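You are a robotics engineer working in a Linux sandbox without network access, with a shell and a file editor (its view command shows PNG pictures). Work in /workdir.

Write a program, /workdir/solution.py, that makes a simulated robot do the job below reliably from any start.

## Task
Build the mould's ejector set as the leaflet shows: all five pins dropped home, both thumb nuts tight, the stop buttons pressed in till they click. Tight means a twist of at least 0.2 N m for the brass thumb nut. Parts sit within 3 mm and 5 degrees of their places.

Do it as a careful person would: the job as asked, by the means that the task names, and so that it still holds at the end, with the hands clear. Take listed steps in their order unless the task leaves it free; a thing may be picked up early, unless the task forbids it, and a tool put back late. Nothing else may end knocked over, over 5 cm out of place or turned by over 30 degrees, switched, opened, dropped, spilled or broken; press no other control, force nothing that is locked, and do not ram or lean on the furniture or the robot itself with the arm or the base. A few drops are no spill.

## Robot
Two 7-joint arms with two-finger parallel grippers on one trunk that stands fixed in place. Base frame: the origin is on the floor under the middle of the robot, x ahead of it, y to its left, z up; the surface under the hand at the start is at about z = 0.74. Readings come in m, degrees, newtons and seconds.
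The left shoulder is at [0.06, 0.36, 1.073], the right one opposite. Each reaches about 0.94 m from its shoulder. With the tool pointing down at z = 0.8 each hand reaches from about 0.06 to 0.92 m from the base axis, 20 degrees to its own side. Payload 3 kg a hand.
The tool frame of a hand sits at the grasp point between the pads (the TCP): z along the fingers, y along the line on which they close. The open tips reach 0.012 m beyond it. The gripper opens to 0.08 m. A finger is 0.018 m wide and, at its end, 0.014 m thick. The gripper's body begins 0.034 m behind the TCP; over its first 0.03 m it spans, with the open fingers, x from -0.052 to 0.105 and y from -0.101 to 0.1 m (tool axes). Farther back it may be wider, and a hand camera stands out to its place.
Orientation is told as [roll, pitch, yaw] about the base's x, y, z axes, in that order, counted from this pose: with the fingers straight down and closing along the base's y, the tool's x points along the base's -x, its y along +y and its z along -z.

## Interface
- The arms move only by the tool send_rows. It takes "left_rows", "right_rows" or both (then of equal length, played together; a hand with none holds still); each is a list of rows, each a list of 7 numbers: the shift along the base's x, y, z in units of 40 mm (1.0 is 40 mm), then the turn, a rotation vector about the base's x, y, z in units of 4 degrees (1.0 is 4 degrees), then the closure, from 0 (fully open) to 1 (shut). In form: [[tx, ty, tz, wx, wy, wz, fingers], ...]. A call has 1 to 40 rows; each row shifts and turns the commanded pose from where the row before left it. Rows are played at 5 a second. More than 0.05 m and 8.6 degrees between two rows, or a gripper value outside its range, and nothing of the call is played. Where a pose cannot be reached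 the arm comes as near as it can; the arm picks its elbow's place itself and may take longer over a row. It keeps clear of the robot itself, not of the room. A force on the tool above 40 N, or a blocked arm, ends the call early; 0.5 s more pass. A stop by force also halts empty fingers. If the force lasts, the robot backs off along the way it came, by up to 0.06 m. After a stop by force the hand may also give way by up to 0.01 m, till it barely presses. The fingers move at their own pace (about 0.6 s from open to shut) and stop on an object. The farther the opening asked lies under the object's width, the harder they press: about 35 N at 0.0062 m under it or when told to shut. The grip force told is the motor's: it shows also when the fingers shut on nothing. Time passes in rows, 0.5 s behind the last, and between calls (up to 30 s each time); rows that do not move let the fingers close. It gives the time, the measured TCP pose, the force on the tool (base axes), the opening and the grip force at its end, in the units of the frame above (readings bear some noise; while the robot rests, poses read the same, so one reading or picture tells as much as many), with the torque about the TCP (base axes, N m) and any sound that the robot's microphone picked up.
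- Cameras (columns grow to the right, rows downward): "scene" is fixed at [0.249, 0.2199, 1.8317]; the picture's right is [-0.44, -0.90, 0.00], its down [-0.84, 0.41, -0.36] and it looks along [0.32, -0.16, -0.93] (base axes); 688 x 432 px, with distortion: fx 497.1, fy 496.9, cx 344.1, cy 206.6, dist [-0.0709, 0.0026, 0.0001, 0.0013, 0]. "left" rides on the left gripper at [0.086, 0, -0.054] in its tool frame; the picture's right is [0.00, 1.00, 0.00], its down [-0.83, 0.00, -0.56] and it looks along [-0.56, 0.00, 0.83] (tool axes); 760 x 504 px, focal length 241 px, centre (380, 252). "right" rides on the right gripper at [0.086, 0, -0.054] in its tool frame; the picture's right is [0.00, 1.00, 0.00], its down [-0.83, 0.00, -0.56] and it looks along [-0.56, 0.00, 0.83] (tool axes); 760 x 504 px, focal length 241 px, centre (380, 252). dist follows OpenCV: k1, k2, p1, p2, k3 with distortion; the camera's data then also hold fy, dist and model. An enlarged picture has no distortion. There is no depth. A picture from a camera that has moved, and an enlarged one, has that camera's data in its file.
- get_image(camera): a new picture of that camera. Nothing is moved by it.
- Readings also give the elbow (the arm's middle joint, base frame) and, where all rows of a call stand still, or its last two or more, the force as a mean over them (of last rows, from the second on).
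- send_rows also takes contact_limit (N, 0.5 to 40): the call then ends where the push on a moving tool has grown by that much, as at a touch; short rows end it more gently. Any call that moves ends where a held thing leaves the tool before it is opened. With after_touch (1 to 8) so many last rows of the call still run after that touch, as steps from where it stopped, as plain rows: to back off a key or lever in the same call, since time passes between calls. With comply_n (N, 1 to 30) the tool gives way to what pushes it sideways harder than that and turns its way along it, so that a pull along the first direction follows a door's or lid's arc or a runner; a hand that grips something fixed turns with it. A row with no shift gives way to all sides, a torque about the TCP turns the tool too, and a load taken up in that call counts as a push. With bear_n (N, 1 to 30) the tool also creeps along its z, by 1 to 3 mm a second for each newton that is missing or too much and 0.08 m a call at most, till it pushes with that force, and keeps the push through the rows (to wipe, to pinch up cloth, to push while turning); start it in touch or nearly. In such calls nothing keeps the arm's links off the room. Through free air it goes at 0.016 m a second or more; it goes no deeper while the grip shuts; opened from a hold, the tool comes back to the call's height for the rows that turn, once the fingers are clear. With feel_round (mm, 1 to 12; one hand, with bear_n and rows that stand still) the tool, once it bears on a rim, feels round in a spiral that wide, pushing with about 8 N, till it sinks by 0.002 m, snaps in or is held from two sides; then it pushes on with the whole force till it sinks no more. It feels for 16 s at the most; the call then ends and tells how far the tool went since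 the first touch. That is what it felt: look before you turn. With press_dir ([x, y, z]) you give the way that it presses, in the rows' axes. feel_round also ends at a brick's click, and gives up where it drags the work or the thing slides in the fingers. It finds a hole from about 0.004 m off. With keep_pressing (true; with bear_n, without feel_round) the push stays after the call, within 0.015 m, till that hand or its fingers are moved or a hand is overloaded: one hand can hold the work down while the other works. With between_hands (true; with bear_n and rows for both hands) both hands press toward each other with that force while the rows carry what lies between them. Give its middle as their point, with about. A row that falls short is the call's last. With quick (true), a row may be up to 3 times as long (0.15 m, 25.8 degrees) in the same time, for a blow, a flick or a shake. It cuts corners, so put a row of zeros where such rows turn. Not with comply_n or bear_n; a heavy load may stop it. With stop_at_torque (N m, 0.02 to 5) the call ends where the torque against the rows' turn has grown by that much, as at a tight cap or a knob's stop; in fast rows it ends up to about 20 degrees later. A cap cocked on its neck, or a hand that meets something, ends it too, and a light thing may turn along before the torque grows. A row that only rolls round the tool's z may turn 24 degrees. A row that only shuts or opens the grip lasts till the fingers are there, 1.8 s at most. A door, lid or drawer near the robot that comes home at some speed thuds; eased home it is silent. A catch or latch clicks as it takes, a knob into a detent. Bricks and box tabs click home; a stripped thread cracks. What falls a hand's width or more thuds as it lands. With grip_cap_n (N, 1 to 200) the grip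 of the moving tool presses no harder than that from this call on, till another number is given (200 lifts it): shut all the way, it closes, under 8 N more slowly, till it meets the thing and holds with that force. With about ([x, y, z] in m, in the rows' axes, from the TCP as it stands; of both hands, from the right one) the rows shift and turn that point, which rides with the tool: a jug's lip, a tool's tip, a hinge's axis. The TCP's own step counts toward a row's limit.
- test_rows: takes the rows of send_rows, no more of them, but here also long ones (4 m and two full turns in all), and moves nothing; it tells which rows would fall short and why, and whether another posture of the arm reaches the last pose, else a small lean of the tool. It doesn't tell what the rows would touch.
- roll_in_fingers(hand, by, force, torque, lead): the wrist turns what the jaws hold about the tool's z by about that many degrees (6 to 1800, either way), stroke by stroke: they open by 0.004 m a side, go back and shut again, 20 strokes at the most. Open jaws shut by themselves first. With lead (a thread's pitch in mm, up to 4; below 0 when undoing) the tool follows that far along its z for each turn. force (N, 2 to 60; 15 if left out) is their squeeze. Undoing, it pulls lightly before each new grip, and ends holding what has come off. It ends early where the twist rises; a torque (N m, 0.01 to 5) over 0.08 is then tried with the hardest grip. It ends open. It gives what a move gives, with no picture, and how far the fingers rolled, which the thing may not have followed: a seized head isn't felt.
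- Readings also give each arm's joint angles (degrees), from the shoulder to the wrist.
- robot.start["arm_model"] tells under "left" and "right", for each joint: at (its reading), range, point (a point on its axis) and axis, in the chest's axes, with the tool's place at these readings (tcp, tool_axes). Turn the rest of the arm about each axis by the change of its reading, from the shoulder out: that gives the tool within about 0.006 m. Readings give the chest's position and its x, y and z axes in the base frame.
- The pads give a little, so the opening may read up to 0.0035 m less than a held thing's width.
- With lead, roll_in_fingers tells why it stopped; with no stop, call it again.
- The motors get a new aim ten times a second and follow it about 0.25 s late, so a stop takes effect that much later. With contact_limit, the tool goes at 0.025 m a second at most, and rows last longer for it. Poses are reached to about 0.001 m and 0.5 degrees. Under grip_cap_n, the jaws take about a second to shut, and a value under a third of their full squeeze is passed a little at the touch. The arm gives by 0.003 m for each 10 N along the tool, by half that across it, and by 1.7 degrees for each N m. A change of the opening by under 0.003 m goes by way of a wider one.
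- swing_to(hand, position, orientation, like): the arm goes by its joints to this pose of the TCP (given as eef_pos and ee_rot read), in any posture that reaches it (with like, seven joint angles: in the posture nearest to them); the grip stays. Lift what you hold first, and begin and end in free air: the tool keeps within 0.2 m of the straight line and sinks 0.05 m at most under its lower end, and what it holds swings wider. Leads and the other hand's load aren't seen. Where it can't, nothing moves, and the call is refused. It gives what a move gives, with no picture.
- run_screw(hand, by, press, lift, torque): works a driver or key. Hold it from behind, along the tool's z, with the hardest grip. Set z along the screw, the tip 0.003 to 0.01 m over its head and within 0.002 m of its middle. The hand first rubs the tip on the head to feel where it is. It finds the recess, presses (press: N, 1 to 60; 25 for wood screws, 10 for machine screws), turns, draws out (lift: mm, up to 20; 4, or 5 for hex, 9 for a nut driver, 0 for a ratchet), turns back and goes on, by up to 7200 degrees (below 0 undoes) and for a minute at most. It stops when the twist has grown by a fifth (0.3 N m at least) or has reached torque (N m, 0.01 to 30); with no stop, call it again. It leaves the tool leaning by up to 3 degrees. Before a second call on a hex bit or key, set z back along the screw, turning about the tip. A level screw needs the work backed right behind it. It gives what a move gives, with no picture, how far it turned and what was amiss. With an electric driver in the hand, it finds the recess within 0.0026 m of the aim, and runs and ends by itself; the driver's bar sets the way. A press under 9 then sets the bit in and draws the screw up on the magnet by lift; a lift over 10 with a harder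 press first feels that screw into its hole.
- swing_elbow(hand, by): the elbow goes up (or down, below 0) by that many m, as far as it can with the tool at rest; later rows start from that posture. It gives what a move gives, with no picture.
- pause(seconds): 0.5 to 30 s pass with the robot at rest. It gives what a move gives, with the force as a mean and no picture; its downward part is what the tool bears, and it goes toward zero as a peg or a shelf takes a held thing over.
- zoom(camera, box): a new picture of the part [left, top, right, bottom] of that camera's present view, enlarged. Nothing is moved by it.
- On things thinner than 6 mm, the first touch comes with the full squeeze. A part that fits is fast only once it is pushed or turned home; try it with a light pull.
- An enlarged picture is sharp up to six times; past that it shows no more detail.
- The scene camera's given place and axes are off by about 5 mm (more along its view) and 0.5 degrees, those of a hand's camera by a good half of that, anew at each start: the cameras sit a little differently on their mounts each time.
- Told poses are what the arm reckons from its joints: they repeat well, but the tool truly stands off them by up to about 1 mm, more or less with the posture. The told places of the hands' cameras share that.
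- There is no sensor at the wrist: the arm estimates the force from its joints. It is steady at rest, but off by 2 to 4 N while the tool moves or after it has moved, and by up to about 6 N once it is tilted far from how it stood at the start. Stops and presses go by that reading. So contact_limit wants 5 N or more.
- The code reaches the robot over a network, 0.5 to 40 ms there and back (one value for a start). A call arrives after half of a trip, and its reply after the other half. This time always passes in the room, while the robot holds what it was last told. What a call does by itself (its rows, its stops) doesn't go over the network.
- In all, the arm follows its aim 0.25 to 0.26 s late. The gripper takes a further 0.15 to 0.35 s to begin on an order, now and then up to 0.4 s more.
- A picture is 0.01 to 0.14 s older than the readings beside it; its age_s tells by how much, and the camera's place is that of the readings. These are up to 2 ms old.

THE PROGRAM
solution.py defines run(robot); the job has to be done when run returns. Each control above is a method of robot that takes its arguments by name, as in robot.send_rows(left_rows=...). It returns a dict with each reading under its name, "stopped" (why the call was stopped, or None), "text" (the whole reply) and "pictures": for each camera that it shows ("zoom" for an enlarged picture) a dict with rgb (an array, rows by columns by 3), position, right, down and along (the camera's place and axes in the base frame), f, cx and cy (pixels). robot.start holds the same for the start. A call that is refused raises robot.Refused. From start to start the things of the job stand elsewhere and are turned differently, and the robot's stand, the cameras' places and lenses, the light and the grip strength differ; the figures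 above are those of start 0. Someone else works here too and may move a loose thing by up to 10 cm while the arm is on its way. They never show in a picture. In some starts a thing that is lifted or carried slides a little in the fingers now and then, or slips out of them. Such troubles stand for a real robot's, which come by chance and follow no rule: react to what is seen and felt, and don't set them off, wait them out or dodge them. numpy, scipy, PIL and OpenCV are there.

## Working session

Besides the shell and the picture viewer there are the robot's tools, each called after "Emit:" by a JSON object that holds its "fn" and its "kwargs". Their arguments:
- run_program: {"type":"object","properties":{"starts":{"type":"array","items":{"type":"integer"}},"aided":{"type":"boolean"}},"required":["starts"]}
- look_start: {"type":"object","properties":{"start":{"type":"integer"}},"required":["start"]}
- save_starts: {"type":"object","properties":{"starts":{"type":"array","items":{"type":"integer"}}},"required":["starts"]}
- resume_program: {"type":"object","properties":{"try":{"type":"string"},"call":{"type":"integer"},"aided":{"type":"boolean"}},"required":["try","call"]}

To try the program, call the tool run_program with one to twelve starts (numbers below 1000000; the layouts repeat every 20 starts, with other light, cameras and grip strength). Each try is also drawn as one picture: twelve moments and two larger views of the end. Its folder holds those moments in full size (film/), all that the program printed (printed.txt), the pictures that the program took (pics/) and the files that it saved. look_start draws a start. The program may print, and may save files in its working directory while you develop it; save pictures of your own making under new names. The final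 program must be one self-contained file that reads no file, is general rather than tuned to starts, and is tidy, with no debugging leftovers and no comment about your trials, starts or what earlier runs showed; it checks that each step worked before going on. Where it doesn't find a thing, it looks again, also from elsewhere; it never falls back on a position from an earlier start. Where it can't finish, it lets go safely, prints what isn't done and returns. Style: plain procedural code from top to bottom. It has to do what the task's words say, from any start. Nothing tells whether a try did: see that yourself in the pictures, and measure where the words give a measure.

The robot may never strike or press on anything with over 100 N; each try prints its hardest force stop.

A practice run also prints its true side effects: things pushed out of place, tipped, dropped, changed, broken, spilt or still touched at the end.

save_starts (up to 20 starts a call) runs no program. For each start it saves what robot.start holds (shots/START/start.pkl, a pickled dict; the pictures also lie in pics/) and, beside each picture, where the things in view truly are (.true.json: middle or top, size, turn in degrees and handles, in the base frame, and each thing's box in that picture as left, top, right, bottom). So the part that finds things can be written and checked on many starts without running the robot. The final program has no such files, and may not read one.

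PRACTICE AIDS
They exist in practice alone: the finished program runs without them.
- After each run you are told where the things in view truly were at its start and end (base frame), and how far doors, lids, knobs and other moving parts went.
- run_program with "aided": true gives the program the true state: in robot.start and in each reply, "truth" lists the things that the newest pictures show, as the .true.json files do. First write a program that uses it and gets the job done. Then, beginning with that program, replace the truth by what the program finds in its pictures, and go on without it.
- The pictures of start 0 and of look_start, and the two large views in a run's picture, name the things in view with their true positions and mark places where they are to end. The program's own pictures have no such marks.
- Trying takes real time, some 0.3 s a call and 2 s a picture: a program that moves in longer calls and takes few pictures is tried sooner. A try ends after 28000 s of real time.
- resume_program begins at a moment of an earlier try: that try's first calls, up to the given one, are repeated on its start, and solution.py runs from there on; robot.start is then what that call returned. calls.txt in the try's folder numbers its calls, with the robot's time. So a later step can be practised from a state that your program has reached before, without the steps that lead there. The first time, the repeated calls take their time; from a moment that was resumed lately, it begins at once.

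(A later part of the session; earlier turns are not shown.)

```bash
cd /workdir && cat src/d_work.py
```

```text
# ---------------------------------------------------------------- getting to know the table

def survey():
    """Looks the table over from above with both hands, from further places while something is missing."""
    views = []
    stations = [("left", 520, 120), ("left", 560, 420), ("right", 440, -100), ("right", 560, -420),
                ("right", 650, -200), ("right", 380, -380), ("left", 670, 380), ("left", 380, 300), ("left", 600, 100)]
    for number, (hand, x, y) in enumerate(stations):
        if number >= 4 and all(len(loose(kind)) >= wanted(kind) for kind in FREE_STANDING):
            break
        pose = np.array([0, 0, 0, 0, 20, 0], float)
        pose[:3] = (x, y, TABLE + (480 if number < 4 else 420)) - apply(tool_of(pose), CAMERA_AT)
        head_for(hand, pose)
        views.append(look(hand))
        if number == 3:
            world["things"]["leaflet"] = [find_leaflet(views)[0]]
        for kinds in (FIXTURES, MOVABLE):
            for view in views if number == 3 else views[-1:] if number > 3 else []:
                notice(view, kinds)
    if not loose("core"):
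        raise Trouble("the core plate is not to be seen")


def over(hand, point, z, yaw=None, turns=(0, 25, -25, 50, -50, 80, -80, 115, -115, 150, -150)):
    """A pose with the tool straight down over a point and the camera seeing it, as near to a yaw as there is room."""
    yaw = pose_now(hand)[3] if yaw is None else yaw
    inward = np.array([60, 360 * SIDE[hand]]) - point[:2]
    blocks, best, least = obstacles(), None, np.inf
    for back, turn in itertools.product((0, 25, -25, 50, -50, 90, -90), turns):
        tool = tool_of([*(point[:2] + back * inward / np.linalg.norm(inward)), z, yaw + turn, 0, 0])
        cost = abs(turn) / 10 + abs(back) / 4
        if cost < least:
            hidden = not unhidden(apply(tool, CAMERA_AT), point, blocks).all()
            cost += pose_cost(hand, tool, hand_points(80), blocks) + 20 * hidden
        if cost < least:
            best, least = pose_of(hand, tool), cost
    return best


def look_down(hand, point, z, yaw=None, half=170):
    """A view from over a point of all within some distance of it, or None if the hand cannot get there."""
    spot = over(hand, point, z, yaw)
    if spot is None or not head_for(hand, spot):
        return None
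    field = half * corners((-0.85, -1.1, 0), (0.75, 1.1, 0))
    return look(hand, apply(frame(*point[:2], TABLE + 30, spot[3]), field))


def hand_for(point):
    """The hand at work, unless the point is well on the other one's side."""
    return world["busy"] if SIDE[world["busy"]] * point[1] > -120 else HANDS[int(point[1] < 0)]


def calibrate(hand):
    """Works out how a hand's camera truly sits, from the core plate's holes seen from several sides."""
    holes = np.array([(x, y, CORE_TOP - TABLE) for x, y in PIN_HOLES + [(0, 0)]], float)
    sightings, used = [], 0
    for turn, rise, ahead, aside in ((0, 200, 0, 90), (-85, 100, 50, -60), (10, 95, -20, -70), (95, 150, 30, 70),
                                     (40, 150, 0, 0), (-50, 170, 20, 50), (80, 120, 0, -50)):
        core = world["things"]["core"][0]
        yaw = middle_yaw(hand, core[:3, 3]) + turn * SIDE[hand]
        point = apply(frame(*core[:2, 3], CORE_TOP + 60, yaw), (ahead, aside, 0))
        pose = over(hand, point, CORE_TOP + rise, yaw, (0, 15, -15, 30, -30))
        if used >= 4 or pose is None or not head_for(hand, pose):
            continue
        view = look(hand, around("core", core, -25))
        found = find_core(view) or find_core(look(hand))
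        if not found:
            continue
        if distance(found[0][:, 3], core[:, 3]) > 20:
            sightings, used = [], 0
        core = world["things"]["core"][0] = turned_like(found[0], core)
        seen = [(view, hole, hole_pixel(view, apply(core, hole))) for hole in holes]
        seen = [sighting for sighting in seen if sighting[2] is not None]
        sightings += seen
        used += len(seen) >= 4
    if used < 3:
        raise Trouble("the %s camera could not see the core plate's holes" % hand)

    def misses(values):
        found = [0.015 * values[:3], 0.2 * values[3:6]]
        for view, hole, pixel in sightings:
            point = apply(frame(values[6], values[7], TABLE, values[8]), hole)
            seen = project(camera_view(view["raw"], view["tool"], values[:6]), point)
            found.append((seen - pixel) * np.linalg.norm(point - view["at"]) / view["f"])
        return np.concatenate(found)

    solved = least_squares(misses, np.r_[np.zeros(6), core[:2, 3], heading(core)], loss="soft_l1", f_scale=0.2)
    world["correction"][hand] = solved.x[:6]
    world["things"]["core"] = [frame(*solved.x[6:8], TABLE, solved.x[8])]


def search(kind, others=FREE_STANDING):
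    """Looks for a missing part: round where it was last known, then all over the table."""
    last, known = world["lost_at"], len(loose(kind))
    grid = sorted(itertools.product((330, 540, 750), range(-540, 541, 180)), key=lambda place: distance(place, last))
    for number, (x, y) in enumerate([last[:2], last[:2], *grid]):
        hand = hand_for((x, y))
        world["closure"][hand] = 0.0
        yaw = middle_yaw(hand, (x, y)) + (-70, 70)[number % 2]
        view = look_down(hand, np.array([x, y, CORE_TOP + 70]), TABLE + 280, yaw, 230)
        if view:
            notice(view, others)
            for pose in examine(view, kind) if kind in HANDLING and len(loose(kind)) <= known else []:
                remember(kind, pose)
        if len(loose(kind)) > known:
            return


# ---------------------------------------------------------------- planning how to take a part

def tip_depth(pitch):
    """How far the fingertips reach under the grasp point."""
    return 12 * np.cos(np.radians(pitch)) + 9 * abs(np.sin(np.radians(pitch)))


def grasps(kind, rest):
    """Ways to hold a part in one of its rests: its handling, the tool's pose in its frame, and a cost."""
    handling, found = HANDLING[kind], []
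    if rest == "upright":
        pitches = (0,) if kind in PINS else (0, 12, -12, 24, -24) + (36, 48) * (kind in ROUND)
        shifts = {"green": (0, 8, -8, 16, -16), "rail": (0, 10, -10)}.get(kind, (0,))
        for pitch, shift in itertools.product(pitches, shifts):
            tool = tool_of([shift, 0, handling["height"] - 12 + tip_depth(pitch), 90 * (kind == "red"), pitch, 0])
            cost = {"nut": 0.4, "button": 4}.get(kind, 0) * abs(pitch) + 0.6 * abs(shift)
            found.append(dict(handling, tool=tool, cost=cost, least=handling["width"] - 4))
        return found
    flat = inverse(resting(kind, rest, 0, 0, 0, 0))
    for along, height, yaw, pitch, width, drop in FALLEN.get((kind, rest), []):
        tool = flat @ tool_of([along, 0, height + tip_depth(pitch), yaw, pitch, 0])
        found.append(dict(handling, tool=tool, cost=0, width=width, least=width - 4, wide=width + 18, loose=width + 12,
                          drop=drop, slack=min(handling["slack"], (handling["entry"] - (drop or 0)) / 2)))
    return found


def rough_grasps(kind, rest):
    """Ways to get any hold at all of a round part that is hemmed in, so as to bring it into the open."""
    flat, found = inverse(resting(kind, rest, 0, 0, 0, 0)), []
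    width = SIZE[kind][0] if rest == "upright" else np.hypot(*SIZE[kind][1:])
    height = HANDLING[kind]["height"] - 12 if rest == "upright" else 3.5
    for shift, yaw, pitch in itertools.product((0, -6, 6), range(0, 360, 15), range(-24, 57, 8)):
        tool = flat @ frame(0, 0, 0, yaw) @ tool_of([shift + pitch / 7, 0, height + tip_depth(pitch), 0, pitch, 0])
        found.append(dict(HANDLING[kind], tool=tool, cost=2 * abs(shift) + abs(wrap(yaw, 90)) / 2,
                          width=width, least=4, wide=width + 7, loose=width + 7, drop=None))
    return found


def ranked(hand, poses, tool, opening, blocks):
    """Those poses of a part at which the hand can hold it by a grasp, cheapest first, as (cost, pose)."""
    yaw, options = pose_now(hand)[3], []
    for pose in poses:
        cost = pose_cost(hand, pose @ tool, hand_points(opening), blocks)
        if cost < np.inf:
            options.append((cost + abs(pose_of(hand, pose @ tool)[3] - yaw) / 40, pose))
    return sorted(options, key=lambda option: option[0])


def first_in_reach(hand, poses, tool, opening, blocks):
    """The cheapest of those poses that the robot, too, says it can reach."""
    for _, pose in ranked(hand, poses, tool, opening, blocks)[:8]:
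        if in_reach(hand, pose @ tool):
            return pose
        world["failed"].append((hand, pose @ tool))
    raise Mishap("the %s hand cannot reach there" % hand)


def can_take(poses, holds, blocks):
    return any(ranked(hand, poses, grasp["tool"], grasp["wide"], blocks) for hand in HANDS for grasp in holds)


def ways_to_take(poses, holds, blocks):
    """The grasps by which either hand can take a part, cheapest first. poses are the part's twins."""
    found = []
    for hand, grasp in itertools.product(HANDS, holds):
        for cost, pose in ranked(hand, poses, grasp["tool"], grasp["wide"], blocks)[:1]:
            cost += grasp["cost"] + 2 * (hand != world["busy"]) + max(-SIDE[hand] * pose[1, 3], 0) / 40
            found.append(dict(grasp, cost=cost, hand=hand, yaw=pose_of(hand, pose @ grasp["tool"])[3]))
    return sorted(found, key=lambda way: way["cost"])


def plan(takings, goals, seated, blocks):
    """The cheapest way to bring a part by one of those grasps to one of some goals; None if there is none."""
    best = {"cost": np.inf}
    for way in takings:
        if way["cost"] < best["cost"] and not (seated and way["drop"] is None):
            lifted = [frame(0, 0, way["drop"] if seated else 0) @ goal for goal in goals]
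            for cost, _ in ranked(way["hand"], lifted, way["tool"], way["loose"], blocks)[:1]:
                if way["cost"] + cost < best["cost"]:
                    best = dict(way, cost=way["cost"] + cost, goals=None if seated else goals)
    return best if best["cost"] < np.inf else None


def open_ground(kind, pose, blocks):
    """A few places on the table that have much room round them and are not far from a part."""
    grid = np.array(list(itertools.product(range(420, 751, 15), range(-450, 451, 15), [TABLE + 1])))
    room = np.min([beyond(grid, block) for block in blocks[1:]], axis=0) - SIZE[kind][0] / 2
    score = np.minimum(room, 120) - np.linalg.norm(grid - pose[:3, 3], axis=1) / 12
    places = []
    for k in np.argsort(-score):
        if room[k] > 10 and all(distance(grid[k], other) > 100 for other in places):
            places.append(grid[k, :2])
    return places[:6 if kind in ROUND else 3]


def stands(kind, rest, pose, blocks):
    """Poses in the open for a part to be set down in; a round one that is to lie must be easy to take again."""
    places = list(itertools.product(open_ground(kind, pose, blocks), range(0, 360, 20)))
    after = "lying" if rest == "tipping" else rest
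    if kind in ROUND and after in ("lying", "leaning"):
        again = grasps(kind, after)[:1]
        places = [(point, yaw) for point, yaw in places if all(
            can_take([resting(kind, after, *point, TABLE, yaw + off)], again, blocks) for off in (-15, 15))]
    found = [resting(kind, rest, *point, TABLE, yaw) for point, yaw in places]
    return found + [stand @ frame(0, 0, 0, 180) for stand in found if rest != "upright"]


def way_for(kind, pose, goal=None, but=()):
    """A plan to build a part in; failing that, to stand it up or out in the open; else None."""
    blocks, now = obstacles([(kind, pose), *but]), rest_of(kind, pose)
    poses, holds = twins(kind, pose), grasps(kind, now)
    choices = [] if goal is None else [(poses, holds, None)]
    if kind not in PINS:
        choices += [(poses, holds, rest) for rest in dict.fromkeys(("upright", "on_end", "tipping", now))
                    if rest in RESTS[kind] and (rest, now) != ("tipping", "upright")]
    if kind in ROUND and kind not in PINS:
        choices.append(([pose], rough_grasps(kind, now), now))
    for detours, (poses, holds, rest) in enumerate(choices):
        takings = ways_to_take(poses, holds, blocks)
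        if takings:
            goals = twins(kind, goal) if rest is None else stands(kind, rest, pose, blocks)
            way = plan(takings, goals, rest is None, blocks)
            if way:
                return dict(way, kind=kind, pose=pose, detours=detours)
    return None


def shut_in(rail, steps):
    """Whether a loose rail, if a little nearer to the set than thought, could no longer be taken after these steps."""
    inward = (seat((0, 0, 0)) - rail)[:2, 3]
    rail = frame(*10 * inward / max(np.linalg.norm(inward), 1), 0) @ rail
    blocks = obstacles(movables(), [(kind, seat(place)) for kind, place in steps])
    return not can_take(twins("rail", rail), grasps("rail", rest_of("rail", rail)), blocks)


def way_to_make_room(kind, pose, goal):
    """A plan to move away a loose part that hems this one in, or None."""
    for name, other in movables():
        if 15 < distance(other[:, 3], pose[:, 3]) < 250 and way_for(kind, pose, goal, but=[(name, other)]):
            way = way_for(name, other)
            if way:
                return way
    return None


def pushes(kind, pose):
    """Ways to slide a thing straight along the table with the fingertips, a fixture only a little."""
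    own, blocks = columns(kind, pose)[0], obstacles()
    beside = blocks[(blocks != own).any(1)]
    ahead = blocks[(blocks[:, 6] == TABLE) | (beyond(blocks[:, [0, 1, 7]], own) > 0)]
    body, origin, found = apply(pose, box_points(*bounds(kind), 15)), world["pushed_from"].get(kind, pose)[:, 3], []
    least = np.minimum(gaps(body, ahead) - 2, 3)
    low, high = np.minimum(body.min(0) - 8, (400, -560, 0)), np.maximum(body.max(0) + 8, (850, 560, 0))
    tips = TABLE + {"core": 56, "rack": 23}.get(kind, max(own[6] - TABLE - 40, 4))
    for side in range(4):
        line, deep, broad = frame(0, 0, 0, own[2] + 90 * side)[:3, 0], own[3 + side % 2], own[4 - side % 2]
        room = next((far for far in range(5, 230, 10) if (gaps(body + far * line, ahead) < least).any()
                     or (body + far * line < low).any() or (body + far * line > high).any()), 230)
        for hand, turn, pitch in itertools.product(HANDS, range(0, 360, 90), (0, -24, 24, 45, 55)):
            opening = 0 if turn % 180 else round(np.clip(2 * broad - 34, 0, 48))
            tool = tool_of([0, 0, tips + tip_depth(pitch), own[2] + 90 * side + turn, pitch, 0])
            points = hand_points(opening)
            front = max(point @ line for point in apply(tool, points) if point[2] < own[6])
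            tool = frame(*((*own[:2], 0) - (deep + front + 5) * line)) @ tool
            cost = pose_cost(hand, tool, points, blocks) if front < 30 else np.inf
            if cost < np.inf:
                cost = max(cost, pose_cost(hand, frame(*9 * line) @ tool, points, beside)) + turn % 180 / 3
            for far in range(18, room, 25):
< truncated lines 278-412 >
...e(way)
    if way["goals"]:
        set_down(way["goals"])
    return not way["goals"]


# ---------------------------------------------------------------- putting a part down or in

def measure_grip():
    """Sees how a plate or a rail lies in the fingers now; it may have slid. Round parts find their way by feel."""
    held = world["held"]
    kind, tool = held["kind"], tool_now(held["hand"])
    if kind not in ROUND:
        view = look(held["hand"], around(kind, tool @ held["grip"], 6), past_load=False)
        seen, share = fit(view, kind, tool @ held["grip"], (7, 0.5, 7, 0.3, 7, 0.3), about=tool)
        if share > 0.4:
            held["grip"] = inverse(tool) @ seen


def holding_at(pose, rise):
    """The pose of the hand that has the held part this far over a pose."""
    return pose_of(world["held"]["hand"], frame(0, 0, rise) @ pose @ inverse(world["held"]["grip"]))


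def lower(goal, high, low):
    """Lowers the held part from one height over a goal to another, feeling round for the way in where it is stopped."""
    held = world["held"]
    hand, start, end = held["hand"], holding_at(goal, high), holding_at(goal, low)[2]
    glide(hand, start)
    settle(hand, start, held["grip"][:3, 3])
    for feels in range(3):
        if feels:
            stay(hand, 3, bear_n=8, feel_round=4, press_dir=[0, 0, -1])
        if pose_now(hand)[2] > end + held["slack"] or not feels:
            glide(hand, raised(pose_now(hand), end - 3 * (low < 10)), step=4, contact_limit=8)
        if pose_now(hand)[2] < end + held["slack"]:
            return True
    return False


def let_go(hand, opening, top=TABLE):
    """Opens the fingers and raises them clear of what they held."""
    world["held"] = None
    set_opening(hand, opening)
    glide(hand, raised(pose_now(hand), max(pose_now(hand)[2] + 40, top + 25)), step=12)


def set_down(goals):
    """Stands the held part in one of these poses, on the table or in the pin block."""
    held = world["held"]
    hand, kind = held["hand"], held["kind"]
    goal = first_in_reach(hand, goals, inverse(held["grip"]), held["loose"], obstacles())
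    high = clear_of_all(hand, holding_at(goal, 15))[2] - holding_at(goal, 0)[2]
    travel(hand, holding_at(goal, high))
    measure_grip()
    lower(goal, high, 0)
    let_go(hand, held["loose"], summit(kind, goal))
    world["lost_at"] = middle_of(kind, goal)
    if upright(goal) or kind not in ROUND:  # else it may roll, and has to be looked for
        remember(kind, goal)


def put_back():
    """Returns a part that is still in the hand to where it came from, or at least down onto what is under it."""
    held = world["held"]
    try:
        set_down([held["pose"]] + twins(held["kind"], held["pose"]))
    except Mishap:
        if world["held"]:
            world["held"], world["lost_at"] = None, pose_now(held["hand"])[:3]
            glide(held["hand"], raised(pose_now(held["hand"]), TABLE), step=5, contact_limit=8)
            let_go(held["hand"], held["loose"])


def aim(hand, kind, place):
    """Measures the set from where the hand is; returns the seat at a place, or None if the set does not show there."""
    guide = HANDLING[kind]["guide"]
    goal, pose = seat(place), seat((0, 0, {"core": TABLE, "red": RED_TOP - 12, "green": RED_TOP}[guide]))
    mouth = frame(*goal[:2, 3], pose[2, 3] + SIZE[guide][2], heading(goal))
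    close_up = apply(mouth, corners((-45, -45, 0), (45, 45, 0)))
    view = look(hand, around(guide, pose, 8) if guide == "core" or kind == "green" else close_up)
    seen, share = fit(view, guide, pose, (4, 4, 1.2, 1.5, 0, 0))
    if share <= 0.35:
        return None
    found = seen @ inverse(pose) @ goal
    if distance(found[:, 3], goal[:, 3]) > 1.5:
        world["things"]["core"] = [frame(*seen[:2, 3], TABLE, heading(seen))]
    return found


def locate_set(hand):
    """Looks for the core plate anew, in case it has been moved."""
    core = world["things"]["core"][0]
    view = look_down(hand, apply(core, (0, 0, 160)), CORE_TOP + 220, half=220)
    rough = hunt(view, "core", "upright", TABLE) if view else []
    fits = [fit(view, "core", pose, (3, 3, 0, 2, 0, 0)) for pose in rough]
    seen, _ = max(fits + [(core, 0.5)], key=lambda option: option[1])
    world["things"]["core"] = [turned_like(seen, core)]


def insert(place):
    """Brings the held part over its seat and lowers it till it is in; returns the seat as measured."""
    held = world["held"]
    hand, kind, high = held["hand"], held["kind"], held["entry"] + 8
    lifted = frame(0, 0, held["drop"]) @ seat(place)
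    twin = first_in_reach(hand, twins(kind, lifted), inverse(held["grip"]), held["loose"], obstacles())
    turn = inverse(lifted) @ twin
    spot = holding_at(seat(place) @ turn, high + 4)
    spot[2] += max(place[2] + 80 - apply(tool_of(spot), CAMERA_AT)[2], 0)
    if kind not in ROUND:  # a long part would hide the set from right over it
        tool = tool_of(spot)
        outward = tool[:2, 3] - seat((0, 0, 0))[:2, 3] if kind == "rail" else (200, 0) - tool[:2, 3]
        back, aside = {"red": (55, 0), "green": (30, 75), "rail": (30, 45)}[kind]
        tool = tool @ frame(-back, aside * np.sign(tool[:2, 1] @ outward), 0)
        spot = clear_of_all(hand, raised(pose_of(hand, tool), spot[2] + 35))
    for _ in range(2):
        head_for(hand, spot)
        goal = aim(hand, kind, place)
        if goal is None:
            locate_set(hand)
            goal = seat(place)
        if abs(pose_now(hand) - holding_at(goal @ turn, high)).max() > 9:
            travel(hand, holding_at(goal @ turn, high + 4))
        measure_grip()
        if lower(goal @ turn, high, held["drop"]):
            return goal
        glide(hand, raised(pose_now(hand), holding_at(goal @ turn, high + 4)[2]), step=12)
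    raise Mishap("the %s does not go in" % kind)


# ---------------------------------------------------------------- tightening, pressing and checking

def sweep(hand, point):
    """The lowest and highest yaw between which the open hand can turn freely over a point."""
    points, blocks, middle = hand_points(36), obstacles(), middle_yaw(hand, point)
    yaws = middle + np.arange(-132, 133, 12)
    free = [gaps(apply(tool_of([*point, yaw, 0, 0]), points), blocks).min() > 1 for yaw in yaws]
    runs = [list(group) for is_free, group in itertools.groupby(zip(yaws, free), lambda pair: pair[1]) if is_free]
    if not runs:
        raise Trouble("there is no room to turn the nut")
    longest = max(runs, key=len)
    return longest[0][0], longest[-1][0]


def twist_rows(angle, step, closure):
    """Rows that turn the hand about its own axis; shut on a nut, it sinks with the thread."""
    count = int(np.ceil(abs(angle) / step + 1e-6))
    return [[0, 0, (angle / 360 if closure == 1 else 0) / 40 / count, 0, 0, angle / 4 / count, closure]] * count


def resisting_twist(hand):
    """Turns the nut on in small steps; returns the greatest twist that it bore, in N m."""
    readings = []
    for opening, steps in ((36, 4), (0, 12)):
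        set_opening(hand, opening)
        for _ in range(steps):
            play(hand, twist_rows(-3, 1.6, world["closure"][hand]))
            readings.append(world["reading"][hand + "_ft_torque"][2])
    return max(readings[4:]) - np.mean(readings[:4])


def tighten(hand, goal):
    """Runs the nut that the hand holds on its stud down, stroke by stroke, and turns it tight."""
    world["held"] = None
    low, high = sweep(hand, apply(goal, (0, 0, 22)))
    turned, due = 0.0, False
    if abs(pose_now(hand)[4]) > 3:
        let_go(hand, 36)
        travel(hand, np.array([*apply(goal, (0, 0, 45)), high, 0, 0]))
    elif pose_now(hand)[3] > low + 20:
        turned = pose_now(hand)[3] - low
        play(hand, twist_rows(-turned, 12, 1), stop_at_torque=0.4)
    while turned < 2 * NUT_TURN:
        world["closure"][hand] = closure = 1 - 36 / 80
        play(hand, [[0] * 6 + [closure]] * 2 + twist_rows(high - pose_now(hand)[3], 23, closure))
        start = np.array([*apply(goal, (0, 0, 16 + max(NUT_TURN - turned, 0) / 360)), high, 0, 0])
        if abs(pose_now(hand) - start).max() > 1.2:
            glide(hand, start, step=8)
            settle(hand, start, within=0.6)
        tight = due and resisting_twist(hand) >= 0.2
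        set_opening(hand, 0)
        if opening_now(hand) < 15:
            world["lost_at"] = goal[:3, 3]
            let_go(hand, 36)
            raise Mishap("the nut is not on its stud")
        left = pose_now(hand)[3] - low
        if tight:
            play(hand, twist_rows(-left, 8, 1))
            return
        play(hand, twist_rows(-(left if due else min(left, NUT_TURN + 25 - turned)), 23, 1), stop_at_torque=0.4)
        turned += high - pose_now(hand)[3]
        due = turned > NUT_TURN
    raise Trouble("the nut does not come tight")


def clicked():
    """Whether one more button has been heard to snap in than are known to be built in."""
    return world["clicks"] > sum(kind == "button" for kind, _ in world["built"])


def press(hand):
    """Presses on the button under the hand, harder and harder, till it clicks."""
    for force in (14, 22, 30):
        if not clicked():
            stay(hand, 8, bear_n=force)


def push_home(hand, kind, place):
    """Pushes a part down with the fingertips; astride the post, if it is a spring."""
    opening, top = 13 * (kind == "spring"), apply(seat(place), (0, 0, SIZE[kind][2] + 15))
    poses = [frame(*top, yaw) for yaw in range(0, 360, 10)]
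    pose = pose_of(hand, first_in_reach(hand, poses, DOWN, opening, obstacles(also=[(kind, seat(place))])) @ DOWN)
    glide(hand, raised(pose_now(hand), top[2] + 70))
    set_opening(hand, opening)
    travel(hand, raised(pose, top[2] + 70))
    glide(hand, raised(pose, top[2] - 5), step=5, contact_limit=10)
    if kind == "button" and pose_now(hand)[2] < top[2] + 4:
        press(hand)
    glide(hand, raised(pose_now(hand), top[2] + 50), step=12)
    set_opening(hand, 40)


def sits_right(hand, kind, place):
    """Whether the hand's camera shows a part down in its place."""
    goal = seat(place)
    view = look(hand, around(kind, goal, 15))
    if kind == "spring":
        fits = [fit_outline(view, kind, goal, outline, [0, 1, 2]) for outline in patches(view, kind)]
        return any(misfit < 0.8 and abs(seen - goal)[:3, 3].max() < 4 for seen, misfit in fits)
    seen, share = fit(view, kind, goal, (3, 3, 0, 0 if kind in ROUND else 1, 0, 0))
    return share > 0.35 and distance(seen[:, 3], goal[:, 3]) < 2.5 and has_colour(view, kind, seen)


def check(hand, kind, place):
    """Makes sure that a part is home, with a push if need be. A part that has got away is a mishap."""
    if (kind != "button" or clicked()) and sits_right(hand, kind, place):
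        return
    if kind != "nut":
        push_home(hand, kind, place)
    if clicked() if kind == "button" else sits_right(hand, kind, place):
        return
    count, world["lost_at"] = len(loose(kind)), middle_of(kind, seat(place))
    world["built"].append((kind, place))  # so that it is not found again where it belongs
    search(kind, others=())
    world["built"].pop()
    if len(loose(kind)) > count:
        raise Mishap("the %s is not in its place" % kind)
    print("Not sure that the %s is home." % kind)


# ---------------------------------------------------------------- the job

def build(kind, place):
    """One step of the leaflet, tried again after each mishap."""
    for _ in range(20):
        try:
            if kind == "red" and any(shut_in(rail, STEPS[:-2]) for rail in loose("rail")):
                fetch("rail", None)
                continue
            if not fetch(kind, seat(place)):
                continue
            held = world["held"]
            goal = insert(place)
            if kind == "nut":
                tighten(held["hand"], goal)
            if kind == "button" and lean(tool_now(held["hand"])) < 5:
                press(held["hand"])
            let_go(held["hand"], held["loose"])
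            check(held["hand"], kind, place)
            world["built"].append((kind, place))
            return
        except (Mishap, world["robot"].Refused) as mishap:
            print("Trying again:", mishap)
            if world["held"]:
                put_back()
    raise Trouble("the %s could not be put in" % kind)


def secure_buttons():
    """Presses the buttons in again if one has been heard to pop out."""
    buttons = [step for step in STEPS if step[0] == "button"]
    for kind, place in buttons:
        if world["clicks"] < len(buttons):
            world["built"].remove((kind, place))
            push_home(hand_for(seat(place)[:, 3]), kind, place)
            world["built"].append((kind, place))
    if world["clicks"] < len(buttons):
        print("Not done: a stop button has not been heard to click.")


def give_up(trouble):
    """Lets go safely and says what is not done."""
    hand = world["busy"]
    with contextlib.suppress(Mishap, world["robot"].Refused):
        if world["held"]:
            put_back()
        else:
            let_go(hand, opening_now(hand) + 10)
    print("Stopped: %s." % trouble)
    for kind, place in STEPS:
        if (kind, place) not in world["built"]:
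            print("Not done: the %s at %g, %g mm from the core plate's middle." % (kind, *place[:2]))


def start(robot):
    world.clear()
    world.update(
        robot=robot,
        reading=robot.start,
        busy="right",                                         # the hand at work; the other one is parked
        held=None,                                            # the plan by which it holds a part
        closure={hand: 0.0 for hand in HANDS},
        correction={hand: np.zeros(6) for hand in HANDS},     # how each camera sits off its told place
        balance={},                                           # each camera's white balance
        things={kind: [] for kind in SIZE},                   # poses of what stands on the table
        racked={kind: list(slots) for kind, slots in RACK_SLOTS.items()},
        built=[],
        clicks=0,                                             # buttons heard to snap in and not to pop out
        failed=[],                                            # poses of a hand that led to a mishap
        pushed_from={},                                       # where a thing stood before it was first slid
        lost_at=np.r_[(TABLE_LOW + TABLE_HIGH) / 2, TABLE],   # where a search begins
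        doubted=np.zeros(3))                                  # where a part last failed to show


def run(robot):
    start(robot)
    try:
        survey()
        for hand in HANDS:
            calibrate(hand)
        if not loose("rack"):
            search("rack")
        for kind, place in STEPS:
            build(kind, place)
        secure_buttons()
    except Exception as trouble:  # whatever went wrong, the hand must not be left holding or pressing
        give_up(trouble)
    park(world["busy"])
```

```bash
cd /workdir && cat src/z_dev.py && cat src/b_hand.py
```

```text
# ================= development harness
import pickle as _pk, time as _time, traceback as _tb, copy as _copy
np.set_printoptions(precision=2, suppress=True, linewidth=170)
import builtins as _bi
_F = open("detail.txt", "w")
def print(*a, **k):
    _bi.print(*a, **k, file=_F, flush=True)
    t = " ".join(map(str, a))
    if not t.startswith(("    fit", "      #", "   got", "   short", "==", "survey", "calibrate", "   twist", "   search", "   found", "DROP", "Trying again: dropped")) and t: _bi.print(("#%d " % _L["n"] + t)[:1500 if "Traceback" in t else 170])
_L = {"n": 0, "log": [], "snap": {}}
class _Robot:
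    def __init__(s, r): s.r = r; s.start = r.start; s.Refused = r.Refused
    def __getattr__(s, name):
        def call(**k):
            _L["n"] += 1
            t0 = _time.time()
            out = getattr(s.r, name)(**k)
            _L.setdefault("wall", []).append((_L["n"], name, t0, _time.time(), out.get("clock")))
            extra = [l for l in out["text"].split("\n") if not l.startswith(("left", "right", "chest", "clock")) and l.strip()]
            if name in ("send_rows", "roll_in_fingers") and extra and not (len(extra) == 1 and "contact_limit" in k and "as much as was asked" in extra[0]):
                print("      #%d" % _L["n"], name, " | ".join(extra)[:260])
            _L["log"].append(("call", _L["n"], name, {a: b for a, b in k.items() if "rows" not in a}, {a: b for a, b in out.items() if a not in ("pictures", "arm_model")}))
            return out
        return call
_develop = develop
def develop(hand, picture, tool, opening):
    v = _develop(hand, picture, tool, opening); v["n"] = _L["n"]
    _L["log"].append(("view", _L["n"], hand, {k: x for k, x in picture.items() if k != "rgb"}, tool, opening, world["correction"][hand].copy(), world["balance"][hand]))
    return v
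_fit = fit
def fit(view, kind, pose, spans, about=None):
    t = _time.process_time(); out, share = _fit(view, kind, pose, spans, about)
    A = frame(*pose[:3, 3]) if about is None else about
    D = inverse(A) @ out @ inverse(pose) @ A
    if kind != "hole" and not _L.get("quiet"):
        print("    fit #%d %s%s" % (view["n"], kind, "" if about is None else " held"), D[:3, 3], Rotation.from_matrix(D[:3, :3]).as_euler("xyz", degrees=True), "share %.2f" % share, out[:3, 3].round(1), "%.1fs" % (_time.process_time() - t))
    if not _L.get("quiet"): _L["log"].append(("fit", view["n"], kind, pose, spans, about, (), out, share))
    return out, share
_calibrate = calibrate
def calibrate(hand):
    _calibrate(hand); print("calibrate", hand, world["correction"][hand])
_lower = lower
def lower(goal, high, low):
    hand = world["held"]["hand"]; end = holding_at(goal, low)[2]; out = _lower(goal, high, low)
    print("   short", round(pose_now(hand)[2] - end, 1), out); return out
_twist = resisting_twist
def resisting_twist(hand):
    out = _twist(hand); print("   twist", round(out, 2)); return out
_sits = sits_right
def sits_right(hand, kind, place):
    out = _sits(hand, kind, place); print("   twist check" if out else "CHECK FAILED", kind); return out
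_survey = survey
def survey(*a, **k):
    _survey(*a, **k); print("survey #%d" % _L["n"], {k: [(*p[:2, 3].round().astype(int).tolist(), round(heading(p))) for p in v] for k, v in world["things"].items() if v})
_build = build
def build(kind, place):
    _L["snap"][_L["n"]] = _copy.deepcopy({k: v for k, v in world.items() if k not in ("robot", "reading")})
    print("== %s %s  #%d t=%.0f" % (kind, place, _L["n"], world["reading"]["clock"])); return _build(kind, place)
_take = take
def take(way):
    print("   got plan #%d" % _L["n"], way["kind"], way["hand"], "rest", rest_of(way["kind"], way["pose"]), middle_of(way["kind"], way["pose"]).round(), "cost %.0f" % way["cost"], "aside" if way["goals"] else "")
    _take(way); print("   got #%d" % _L["n"], way["hand"], pose_now(way["hand"]).round(1), "w %.1f" % opening_now(way["hand"]))
_shove = shove
def shove(push):
    print("PUSH", push["kind"], push["hand"], push["far"], push["line"].round(2)[:2], pose_of(push["hand"], push["tool"]).round(), push["opening"]); _shove(push)
    print("   got pushed", [middle_of(push["kind"], p).round() for p in loose(push["kind"])])
_refine = refine
def refine(view, kind, pose, reach):
    out = _refine(view, kind, pose, reach)
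    if kind == "spring" or out is None: print("    fit #%d refine" % view["n"], kind, None if out is None else (out - pose)[:3, 3])
    return out
_examine = examine
def examine(view, kind):
    out = _examine(view, kind); print("    fit #%d examine" % view["n"], kind, [(rest_of(kind, p), middle_of(kind, p).round(), abs(p[2, :3]).max().round(3)) for p in out]); return out
_identify = identify
def identify(hand, kind, point):
    _L["quiet"] = True; out = _identify(hand, kind, point); _L["quiet"] = False
    _L["log"].append(("identify", _L["n"], kind, point, out, _copy.deepcopy({k: v for k, v in world.items() if k not in ("robot", "reading")})))
    print("    fit #%d identify" % _L["n"], kind, point.round(), None if out is None else (rest_of(kind, out), middle_of(kind, out).round())); return out
_search = search
def search(kind, **k):
    _L["snap"][_L["n"]] = _copy.deepcopy({k: v for k, v in world.items() if k not in ("robot", "reading")})
    print("   search #%d" % _L["n"], kind, world["lost_at"].round()); _search(kind, **k); print("   found #%d" % _L["n"], [(rest_of(kind, p), middle_of(kind, p).round()) for p in loose(kind)])
_give_up = give_up
def give_up(trouble):
    print(_tb.format_exc()); _give_up(trouble)
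_run = run
_RESUME = None
def run(robot):
    global start, survey, calibrate, STEPS
    if _RESUME:
        _start, _s, _c = start, survey, calibrate
        def start(r):
            _start(r); world.update(_pk.loads(_RESUME[1])); _L["n"] = _RESUME[0]
        def survey(*a, **k):
            globals()["survey"] = _s
        def calibrate(h): pass
        STEPS = [s for s in STEPS if s not in _pk.loads(_RESUME[1])["built"]]
    try:
        _run(_Robot(robot))
    except Exception:
        print(_tb.format_exc())
    finally:
        _pk.dump(_L, open("log.pkl", "wb"))
    print("calls", _L["n"], "cpu %.0f" % _time.process_time(), "built", len(world["built"]))
    print(("." * 99 + "\n") * 0, end="")
# ---------------------------------------------------------------- the hand and what is in its way

def hand_boxes(opening):
    """The hand as boxes in the tool's frame: pads, fingers, body, plug, camera and wrist."""
    half = opening / 2
    fingers = [(9, 14, -5, 12), (10.5, 19, -13, -5), (10.5, 25, -34, -13)]
    boxes = [((-x, min(s * half, s * (half + y)), z0), (x, max(s * half, s * (half + y)), z1))
             for x, y, z0, z1 in fingers for s in (-1, 1)]
    return boxes + [((-22, -103, -50), (22, 103, -34)), ((-27, -103, -70), (27, 103, -50)),
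                    ((-32, -103, -125), (32, 103, -70)), ((-52, -18, -82), (-27, 18, -44)),
                    ((72, -16, -84), (112, 16, -46)), ((27, -16, -100), (72, 16, -60)),
                    ((-55, -55, -290), (55, 55, -105))]


def box_points(low, high, step):
    """Points on the surface of a box."""
    axes = [np.linspace(a, b, int(np.ceil((b - a) / step)) + 1) for a, b in zip(low, high)]
    grid = np.stack(np.meshgrid(*axes), -1).reshape(-1, 3)
    return grid[(np.isclose(grid, low) | np.isclose(grid, high)).any(1)]


@functools.lru_cache(maxsize=64)
def hand_points(opening):
    steps = [5] * 2 + [7] * 4 + [9, 18, 35, 10, 10, 20, 40]
    return np.concatenate([box_points(*box, step) for box, step in zip(hand_boxes(opening), steps)])


def bounds(kind):
    length, width, height = SIZE[kind]
    return (-length / 2, -width / 2, 0), (length / 2, width / 2, height)


def around(kind, pose, margin=0):
    """The corners of a thing's box, grown sideways by a margin."""
    low, high = bounds(kind)
    return apply(pose, corners(np.subtract(low, (margin, margin, 0)), np.add(high, (margin, margin, 0))))


def summit(kind, pose):
    return around(kind, pose)[:, 2].max() + (STUD_TOP - RED_TOP if kind == "red" else 0)


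def columns(kind, pose):
    """A thing as upright columns: x, y, yaw, half length, half width, corner radius, top, underside.

    The hand treats a column as reaching down to the table; the cameras can see in under it.
    """
    length, width, height = SIZE[kind]
    if not upright(pose):
        middle, (a, b), yaw = cv2.minAreaRect(around(kind, pose)[:, :2].astype(np.float32))
        return [(*middle, yaw, a / 2, b / 2, 0, summit(kind, pose), 0)]
    parts = [(0, 0, 0, 0, length / 2, height) if kind in ROUND else (0, 0, length / 2, width / 2, 0, height)]
    if kind == "leaflet":
        parts = [(0, 0, 214, 102 * (1 - k / 10), 0, 27 * (k + 1)) for k in range(10)]
    if kind == "core":
        parts += [(x, y, 0, 0, 5, POST_TOP - TABLE) for x, y in POSTS] + [(x, y, 0, 0, 4, 87) for x, y in DOWELS]
    if kind == "red":
        parts += [(x, y, 0, 0, 3, 35) for x, y in STUDS]
    under = CORE_UNDERSIDE if kind == "core" or pose[2, 3] > CORE_UNDERSIDE else 0
    return [(*apply(pose, (x, y, 0))[:2], heading(pose), a, b, radius, pose[2, 3] + top, under)
            for x, y, a, b, radius, top in parts]


def in_slot(kind, slot):
    return world["things"]["rack"][0] @ frame(*slot, 31 if kind == "button" else 6)


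def loose(kind):
    """The poses of the parts of a kind that still wait to be built in."""
    racked = world["racked"].get(kind, []) if world["things"]["rack"] else []
    return world["things"][kind] + [in_slot(kind, slot) for slot in racked]


def movables():
    """The loose parts that the hands may move about the table, as (kind, pose)."""
    return [(kind, pose) for kind in MOVABLE for pose in loose(kind)]


def wanted(kind):
    """How many things of a kind should lie about."""
    if kind in FIXTURES:
        return 1
    return sum(step[0] == kind and step not in world["built"] for step in STEPS)


def slot_under(kind, pose):
    """The slot of the pin block that a part stands in, if any."""
    slots = RACK_SLOTS.get(kind, []) if world["things"]["rack"] and upright(pose) else []
    return next((slot for slot in slots if distance(in_slot(kind, slot)[:, 3], pose[:, 3]) < 5), None)


def forget(kind, pose):
    """Strikes a part off the list of those that lie about."""
    world["things"][kind] = [other for other in world["things"][kind] if not same_place(kind, other, pose)]
    if slot_under(kind, pose) in world["racked"].get(kind, []):
        world["racked"][kind].remove(slot_under(kind, pose))


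def remember(kind, pose):
    forget(kind, pose)
    if slot_under(kind, pose):
        world["racked"][kind].append(slot_under(kind, pose))
    else:
        world["things"][kind].append(pose)


def move(kind, before, after):
    forget(kind, before)
    remember(kind, after)


def same_place(kind, a, b):
    return np.linalg.norm(middle_of(kind, a) - middle_of(kind, b)) < 15


def seat(place):
    return world["things"]["core"][0] @ frame(place[0], place[1], place[2] - TABLE)


def homes(kind):
    """Where a small part may sit in the pin block or on the set; a loose nut sits on the start of its thread."""
    slots = [in_slot(kind, slot) for slot in RACK_SLOTS.get(kind, []) if world["things"]["rack"]]
    return slots + [frame(0, 0, HANDLING[kind]["drop"] * (step not in world["built"])) @ seat(step[1])
                    for step in STEPS if step[0] == kind and kind in HEADED]


def bodies():
    """Every thing known to be on the table or in the set, as (kind, pose)."""
    return ([(kind, pose) for kind in SIZE for pose in loose(kind)]
            + [(kind, seat(place)) for kind, place in world["built"]])


def obstacles(but=(), also=()):
    """The table and all known things as columns, without some (kind, pose) and with others added."""
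    found = [(500, 0, 0, 2000, 2000, 0, TABLE, 0)]
    for kind, pose in bodies() + list(also):
        if not any(name == kind and same_place(kind, pose, other) for name, other in but):
            found += columns(kind, pose)
    return np.array(found, float)


def beyond(points, block):
    """How far each point is from a column; below zero inside it."""
    x, y, yaw, a, b, radius, top, _ = block
    cos, sin = np.cos(np.radians(yaw)), np.sin(np.radians(yaw))
    dx, dy, over = points[..., 0] - x, points[..., 1] - y, points[..., 2] - top
    u, v = abs(dx * cos + dy * sin) - a, abs(dy * cos - dx * sin) - b
    side = np.hypot(np.maximum(u, 0), np.maximum(v, 0)) + np.minimum(np.maximum(u, v), 0) - radius
    return np.hypot(np.maximum(side, 0), np.maximum(over, 0)) + np.minimum(np.maximum(side, over), 0)


def gaps(points, blocks):
    """The least distance of the points from each column that is near them."""
    result = np.full(len(blocks), 99.0)
    reach = np.hypot(blocks[:, 3], blocks[:, 4]) + blocks[:, 5] + 30
    low, high = points.min(0), points.max(0)
    near = ((blocks[:, :2] > low[:2] - reach[:, None]) & (blocks[:, :2] < high[:2] + reach[:, None])).all(1)
    for i in np.flatnonzero(near & (blocks[:, 6] > low[2] - 30)):
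        result[i] = beyond(points[points[:, 2] < blocks[i, 6] + 30], blocks[i]).min()
    return result


def ground_at(point, blocks):
    """The height of the highest column under or round a point."""
    return blocks[(gaps(np.array([[point[0], point[1], TABLE - 1]]), blocks) < 0) & (blocks[:, 7] < point[2]), 6].max()


def middle_yaw(hand, point):
    """The yaw at which the last wrist joint is in the middle of its range."""
    return np.degrees(np.arctan2(point[1] - 360 * SIDE[hand], point[0] - 60)) - 45 * SIDE[hand]


def pose_of(hand, tool):
    roll, pitch, yaw = Rotation.from_matrix((tool @ DOWN)[:3, :3]).as_euler("xyz", degrees=True)
    middle = middle_yaw(hand, tool[:3, 3])
    return np.array([*tool[:3, 3], middle + wrap(yaw - middle), pitch, roll])


def tool_of(pose):
    return frame(*pose) @ DOWN


def lean(tool):
    return np.degrees(np.arccos(np.clip(-tool[2, 2], -1, 1)))


def strain(hand, tool):
    """A cost for how near the arm comes to the end of its reach, its fold or its wrist's turn."""
    wrist = apply(tool, (0, 0, -207)) - (60, 360 * SIDE[hand], 1073)
    along = wrist @ tool[:3, 2]
    stretch = np.hypot(np.sqrt(max(wrist @ wrist - along ** 2, 0)) - 88, along)
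    twist = abs(pose_of(hand, tool)[3] - middle_yaw(hand, tool[:3, 3]))
    fold = np.hypot(wrist[0], wrist[1]) - 88 * abs(tool[2, 2])
    if stretch > 716 or twist > 145 or fold < 195:
        return np.inf
    return (max(stretch - 660, 0) / 15) ** 2 + (max(twist - 100, 0) / 15) ** 2 + (max(230 - fold, 0) / 8) ** 2


def pose_cost(hand, tool, points, blocks):
    """A cost for a pose of the hand: infinite if it cannot be taken, small if there is room all round."""
    cost = strain(hand, tool) if lean(tool) < 70 else np.inf
    if cost == np.inf:
        return cost
    room = gaps(apply(tool, points), blocks)
    if room.min() < 1:
        return np.inf
    failures = sum(distance(tool[:, 3], other[:, 3]) < 20 and np.trace(tool[:3, :3].T @ other[:3, :3]) > 2.85
                   for name, other in world["failed"] if name == hand)
    return cost + lean(tool) / 5 + 25 * failures + (np.maximum(14 - room[1:], 0) ** 2).sum() / 6


# ---------------------------------------------------------------- moving

def tool_now(hand):
    reading = world["reading"]
    roll, pitch, yaw = reading[hand + "_ee_rot"]
    return tool_of([*(1000 * np.array(reading[hand + "_eef_pos"])), yaw, pitch, roll])


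def pose_now(hand):
    return pose_of(hand, tool_now(hand))


def opening_now(hand):
    return 1000 * world["reading"][hand + "_width"]


def load_of(hand):
    return world["held"] if world["held"] and world["held"]["hand"] == hand else None


def rows_along(hand, poses, step, turn):
    """Rows that lead through the poses in straight lines, with a short rest at each."""
    rows, closure = [], world["closure"][hand]
    for a, b in zip(poses, poses[1:]):
        count = int(np.ceil(max(np.linalg.norm(b[:3] - a[:3]) / step, abs(b[3:] - a[3:]).sum() / turn, 1e-3)))
        tools = [tool_of(a + (b - a) * k / count) for k in range(count + 1)]
        for last, tool in zip(tools, tools[1:]):
            spin = Rotation.from_matrix(tool[:3, :3] @ last[:3, :3].T).as_rotvec(degrees=True)
            rows.append([*((tool[:3, 3] - last[:3, 3]) / 40).tolist(), *(spin / 4).tolist(), closure])
        rows.append([0.0] * 6 + [closure])
    return rows


def play(hand, rows, **options):
    """Sends rows; says whether they ran to their end. A part that leaves the fingers is a mishap."""
    for first in range(0, len(rows), 40):
        before = tool_now(hand)[:3, 3]
        reply = world["robot"].send_rows(**{hand + "_rows": rows[first:first + 40]}, **options)
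        world["reading"] = reply
        heard = " ".join(re.findall(r"heard:.*", reply["text"]))
        world["clicks"] += len(re.findall(r"snap|click", heard)) - heard.count("pop")
        held = load_of(hand)
        if held and ("left the tool" in reply["text"] or opening_now(hand) < held["least"] - 1):
            world["held"], world["lost_at"] = None, (tool_now(hand)[:3, 3] + before) / 2
            raise Mishap("the %s slipped out of the fingers" % held["kind"])
        if reply["stopped"]:
            return False
    return True


def stay(hand, count, **options):
    return play(hand, [[0.0] * 6 + [world["closure"][hand]]] * count, **options)


def glide(hand, *poses, step=36, turn=8, **options):
    return play(hand, rows_along(hand, [pose_now(hand), *poses], step, turn), **options)


def raised(pose, z):
    return np.array([pose[0], pose[1], z, *pose[3:]])


def set_opening(hand, opening):
    world["closure"][hand] = float(np.clip(1 - opening / 80, 0, 1))
    stay(hand, 2)


def settle(hand, pose, tip=(0, 0, 0), within=0.3):
    """Nudges the hand until a point that rides with it is where this pose puts it."""
    for _ in range(5):
        now = pose_now(hand)
        miss = apply(tool_of(pose), tip) - apply(tool_now(hand), tip)
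        if np.hypot(miss[0], miss[1]) < within:
            break
        glide(hand, now + [*(0.7 * miss), *(0.5 * (pose - now)[3:] * (abs(pose - now)[3:] > 0.3))])


def carried_points(hand):
    points = hand_points(round(max(opening_now(hand), 80 * (1 - world["closure"][hand]))))
    held = load_of(hand)
    if held:
        points = np.r_[points, apply(held["grip"], box_points(*bounds(held["kind"]), 9))]
    return points


def route(hand, start, goal):
    """Poses that lead up, across over everything in the way, and down to the goal."""
    points, blocks = carried_points(hand), obstacles()
    if distance(start, goal) > 120:
        blocks[0, 6] += SIZE["rail"][2]  # a loose part may have been put in the way
    count = int(max(distance(start, goal) / 15, abs(goal - start)[3:].sum() / 8)) + 2
    need = np.minimum(14, 4 + np.minimum(np.arange(count), np.arange(count)[::-1]) * 4)
    for z in np.arange(min(start[2], goal[2]), 1300, 15):
        up, over_goal = raised(start, max(z, start[2])), raised(goal, max(z, goal[2]))
        across = np.linspace(up, over_goal, count)
        if all(gaps(apply(tool_of(pose), points), blocks).min() >= least for pose, least in zip(across, need)):
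            break
    return [up] * int(z > start[2]) + [over_goal] * int(z > goal[2]) + [goal]


def clear_of_all(hand, pose):
    """The pose, raised till the hand and what it holds have room."""
    points, blocks = carried_points(hand), obstacles()
    while gaps(apply(tool_of(pose), points), blocks).min() < 10:
        pose = raised(pose, pose[2] + 5)
    return pose


def winding(hand):
    """How far the upper arm is turned about itself; with much of that, the shoulder soon comes to its stop."""
    return abs(world["reading"][hand + "_joint angles"][2])


def park(hand):
    """Takes a hand to its rest at the side, and there unwinds the arm."""
    robot, goal = world["robot"], np.array([430, 520 * SIDE[hand], 1080, 0, 0, 0], float)
    with contextlib.suppress(robot.Refused):
        if glide(hand, *route(hand, pose_now(hand), goal)) and winding(hand) > 25:
            world["reading"] = robot.swing_to(hand=hand, position=(goal[:3] / 1000).tolist(),
                                              orientation=[0, 0, 0], like=UNWOUND)


def change_to(hand):
    """Gets the other hand out of this one's way."""
    if world["busy"] != hand:
        park(world["busy"])
        world["busy"] = hand


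def head_for(hand, goal):
    """Takes a hand through free air toward a pose; says whether it got there."""
    change_to(hand)
    glide(hand, *route(hand, pose_now(hand), goal))
    miss = abs(pose_now(hand) - goal)
    return miss[:3].max() < 4 and miss[3:].max() < 2


def travel(hand, goal):
    if not (head_for(hand, goal) or head_for(hand, goal)):
        world["failed"].append((hand, tool_of(goal)))
        raise Mishap("the %s hand did not get to its place" % hand)


def in_reach(hand, tool):
    """Asks the robot whether the hand can go from where it is to over this pose and down to it."""
    change_to(hand)
    pose = pose_of(hand, tool)
    rows = rows_along(hand, [pose_now(hand), raised(pose, pose[2] + 70), pose], 150, 30)
    reply = world["robot"].test_rows(**{hand + "_rows": [row for row in rows if any(row[:6])]})
    return "fall short" not in reply["text"]
```

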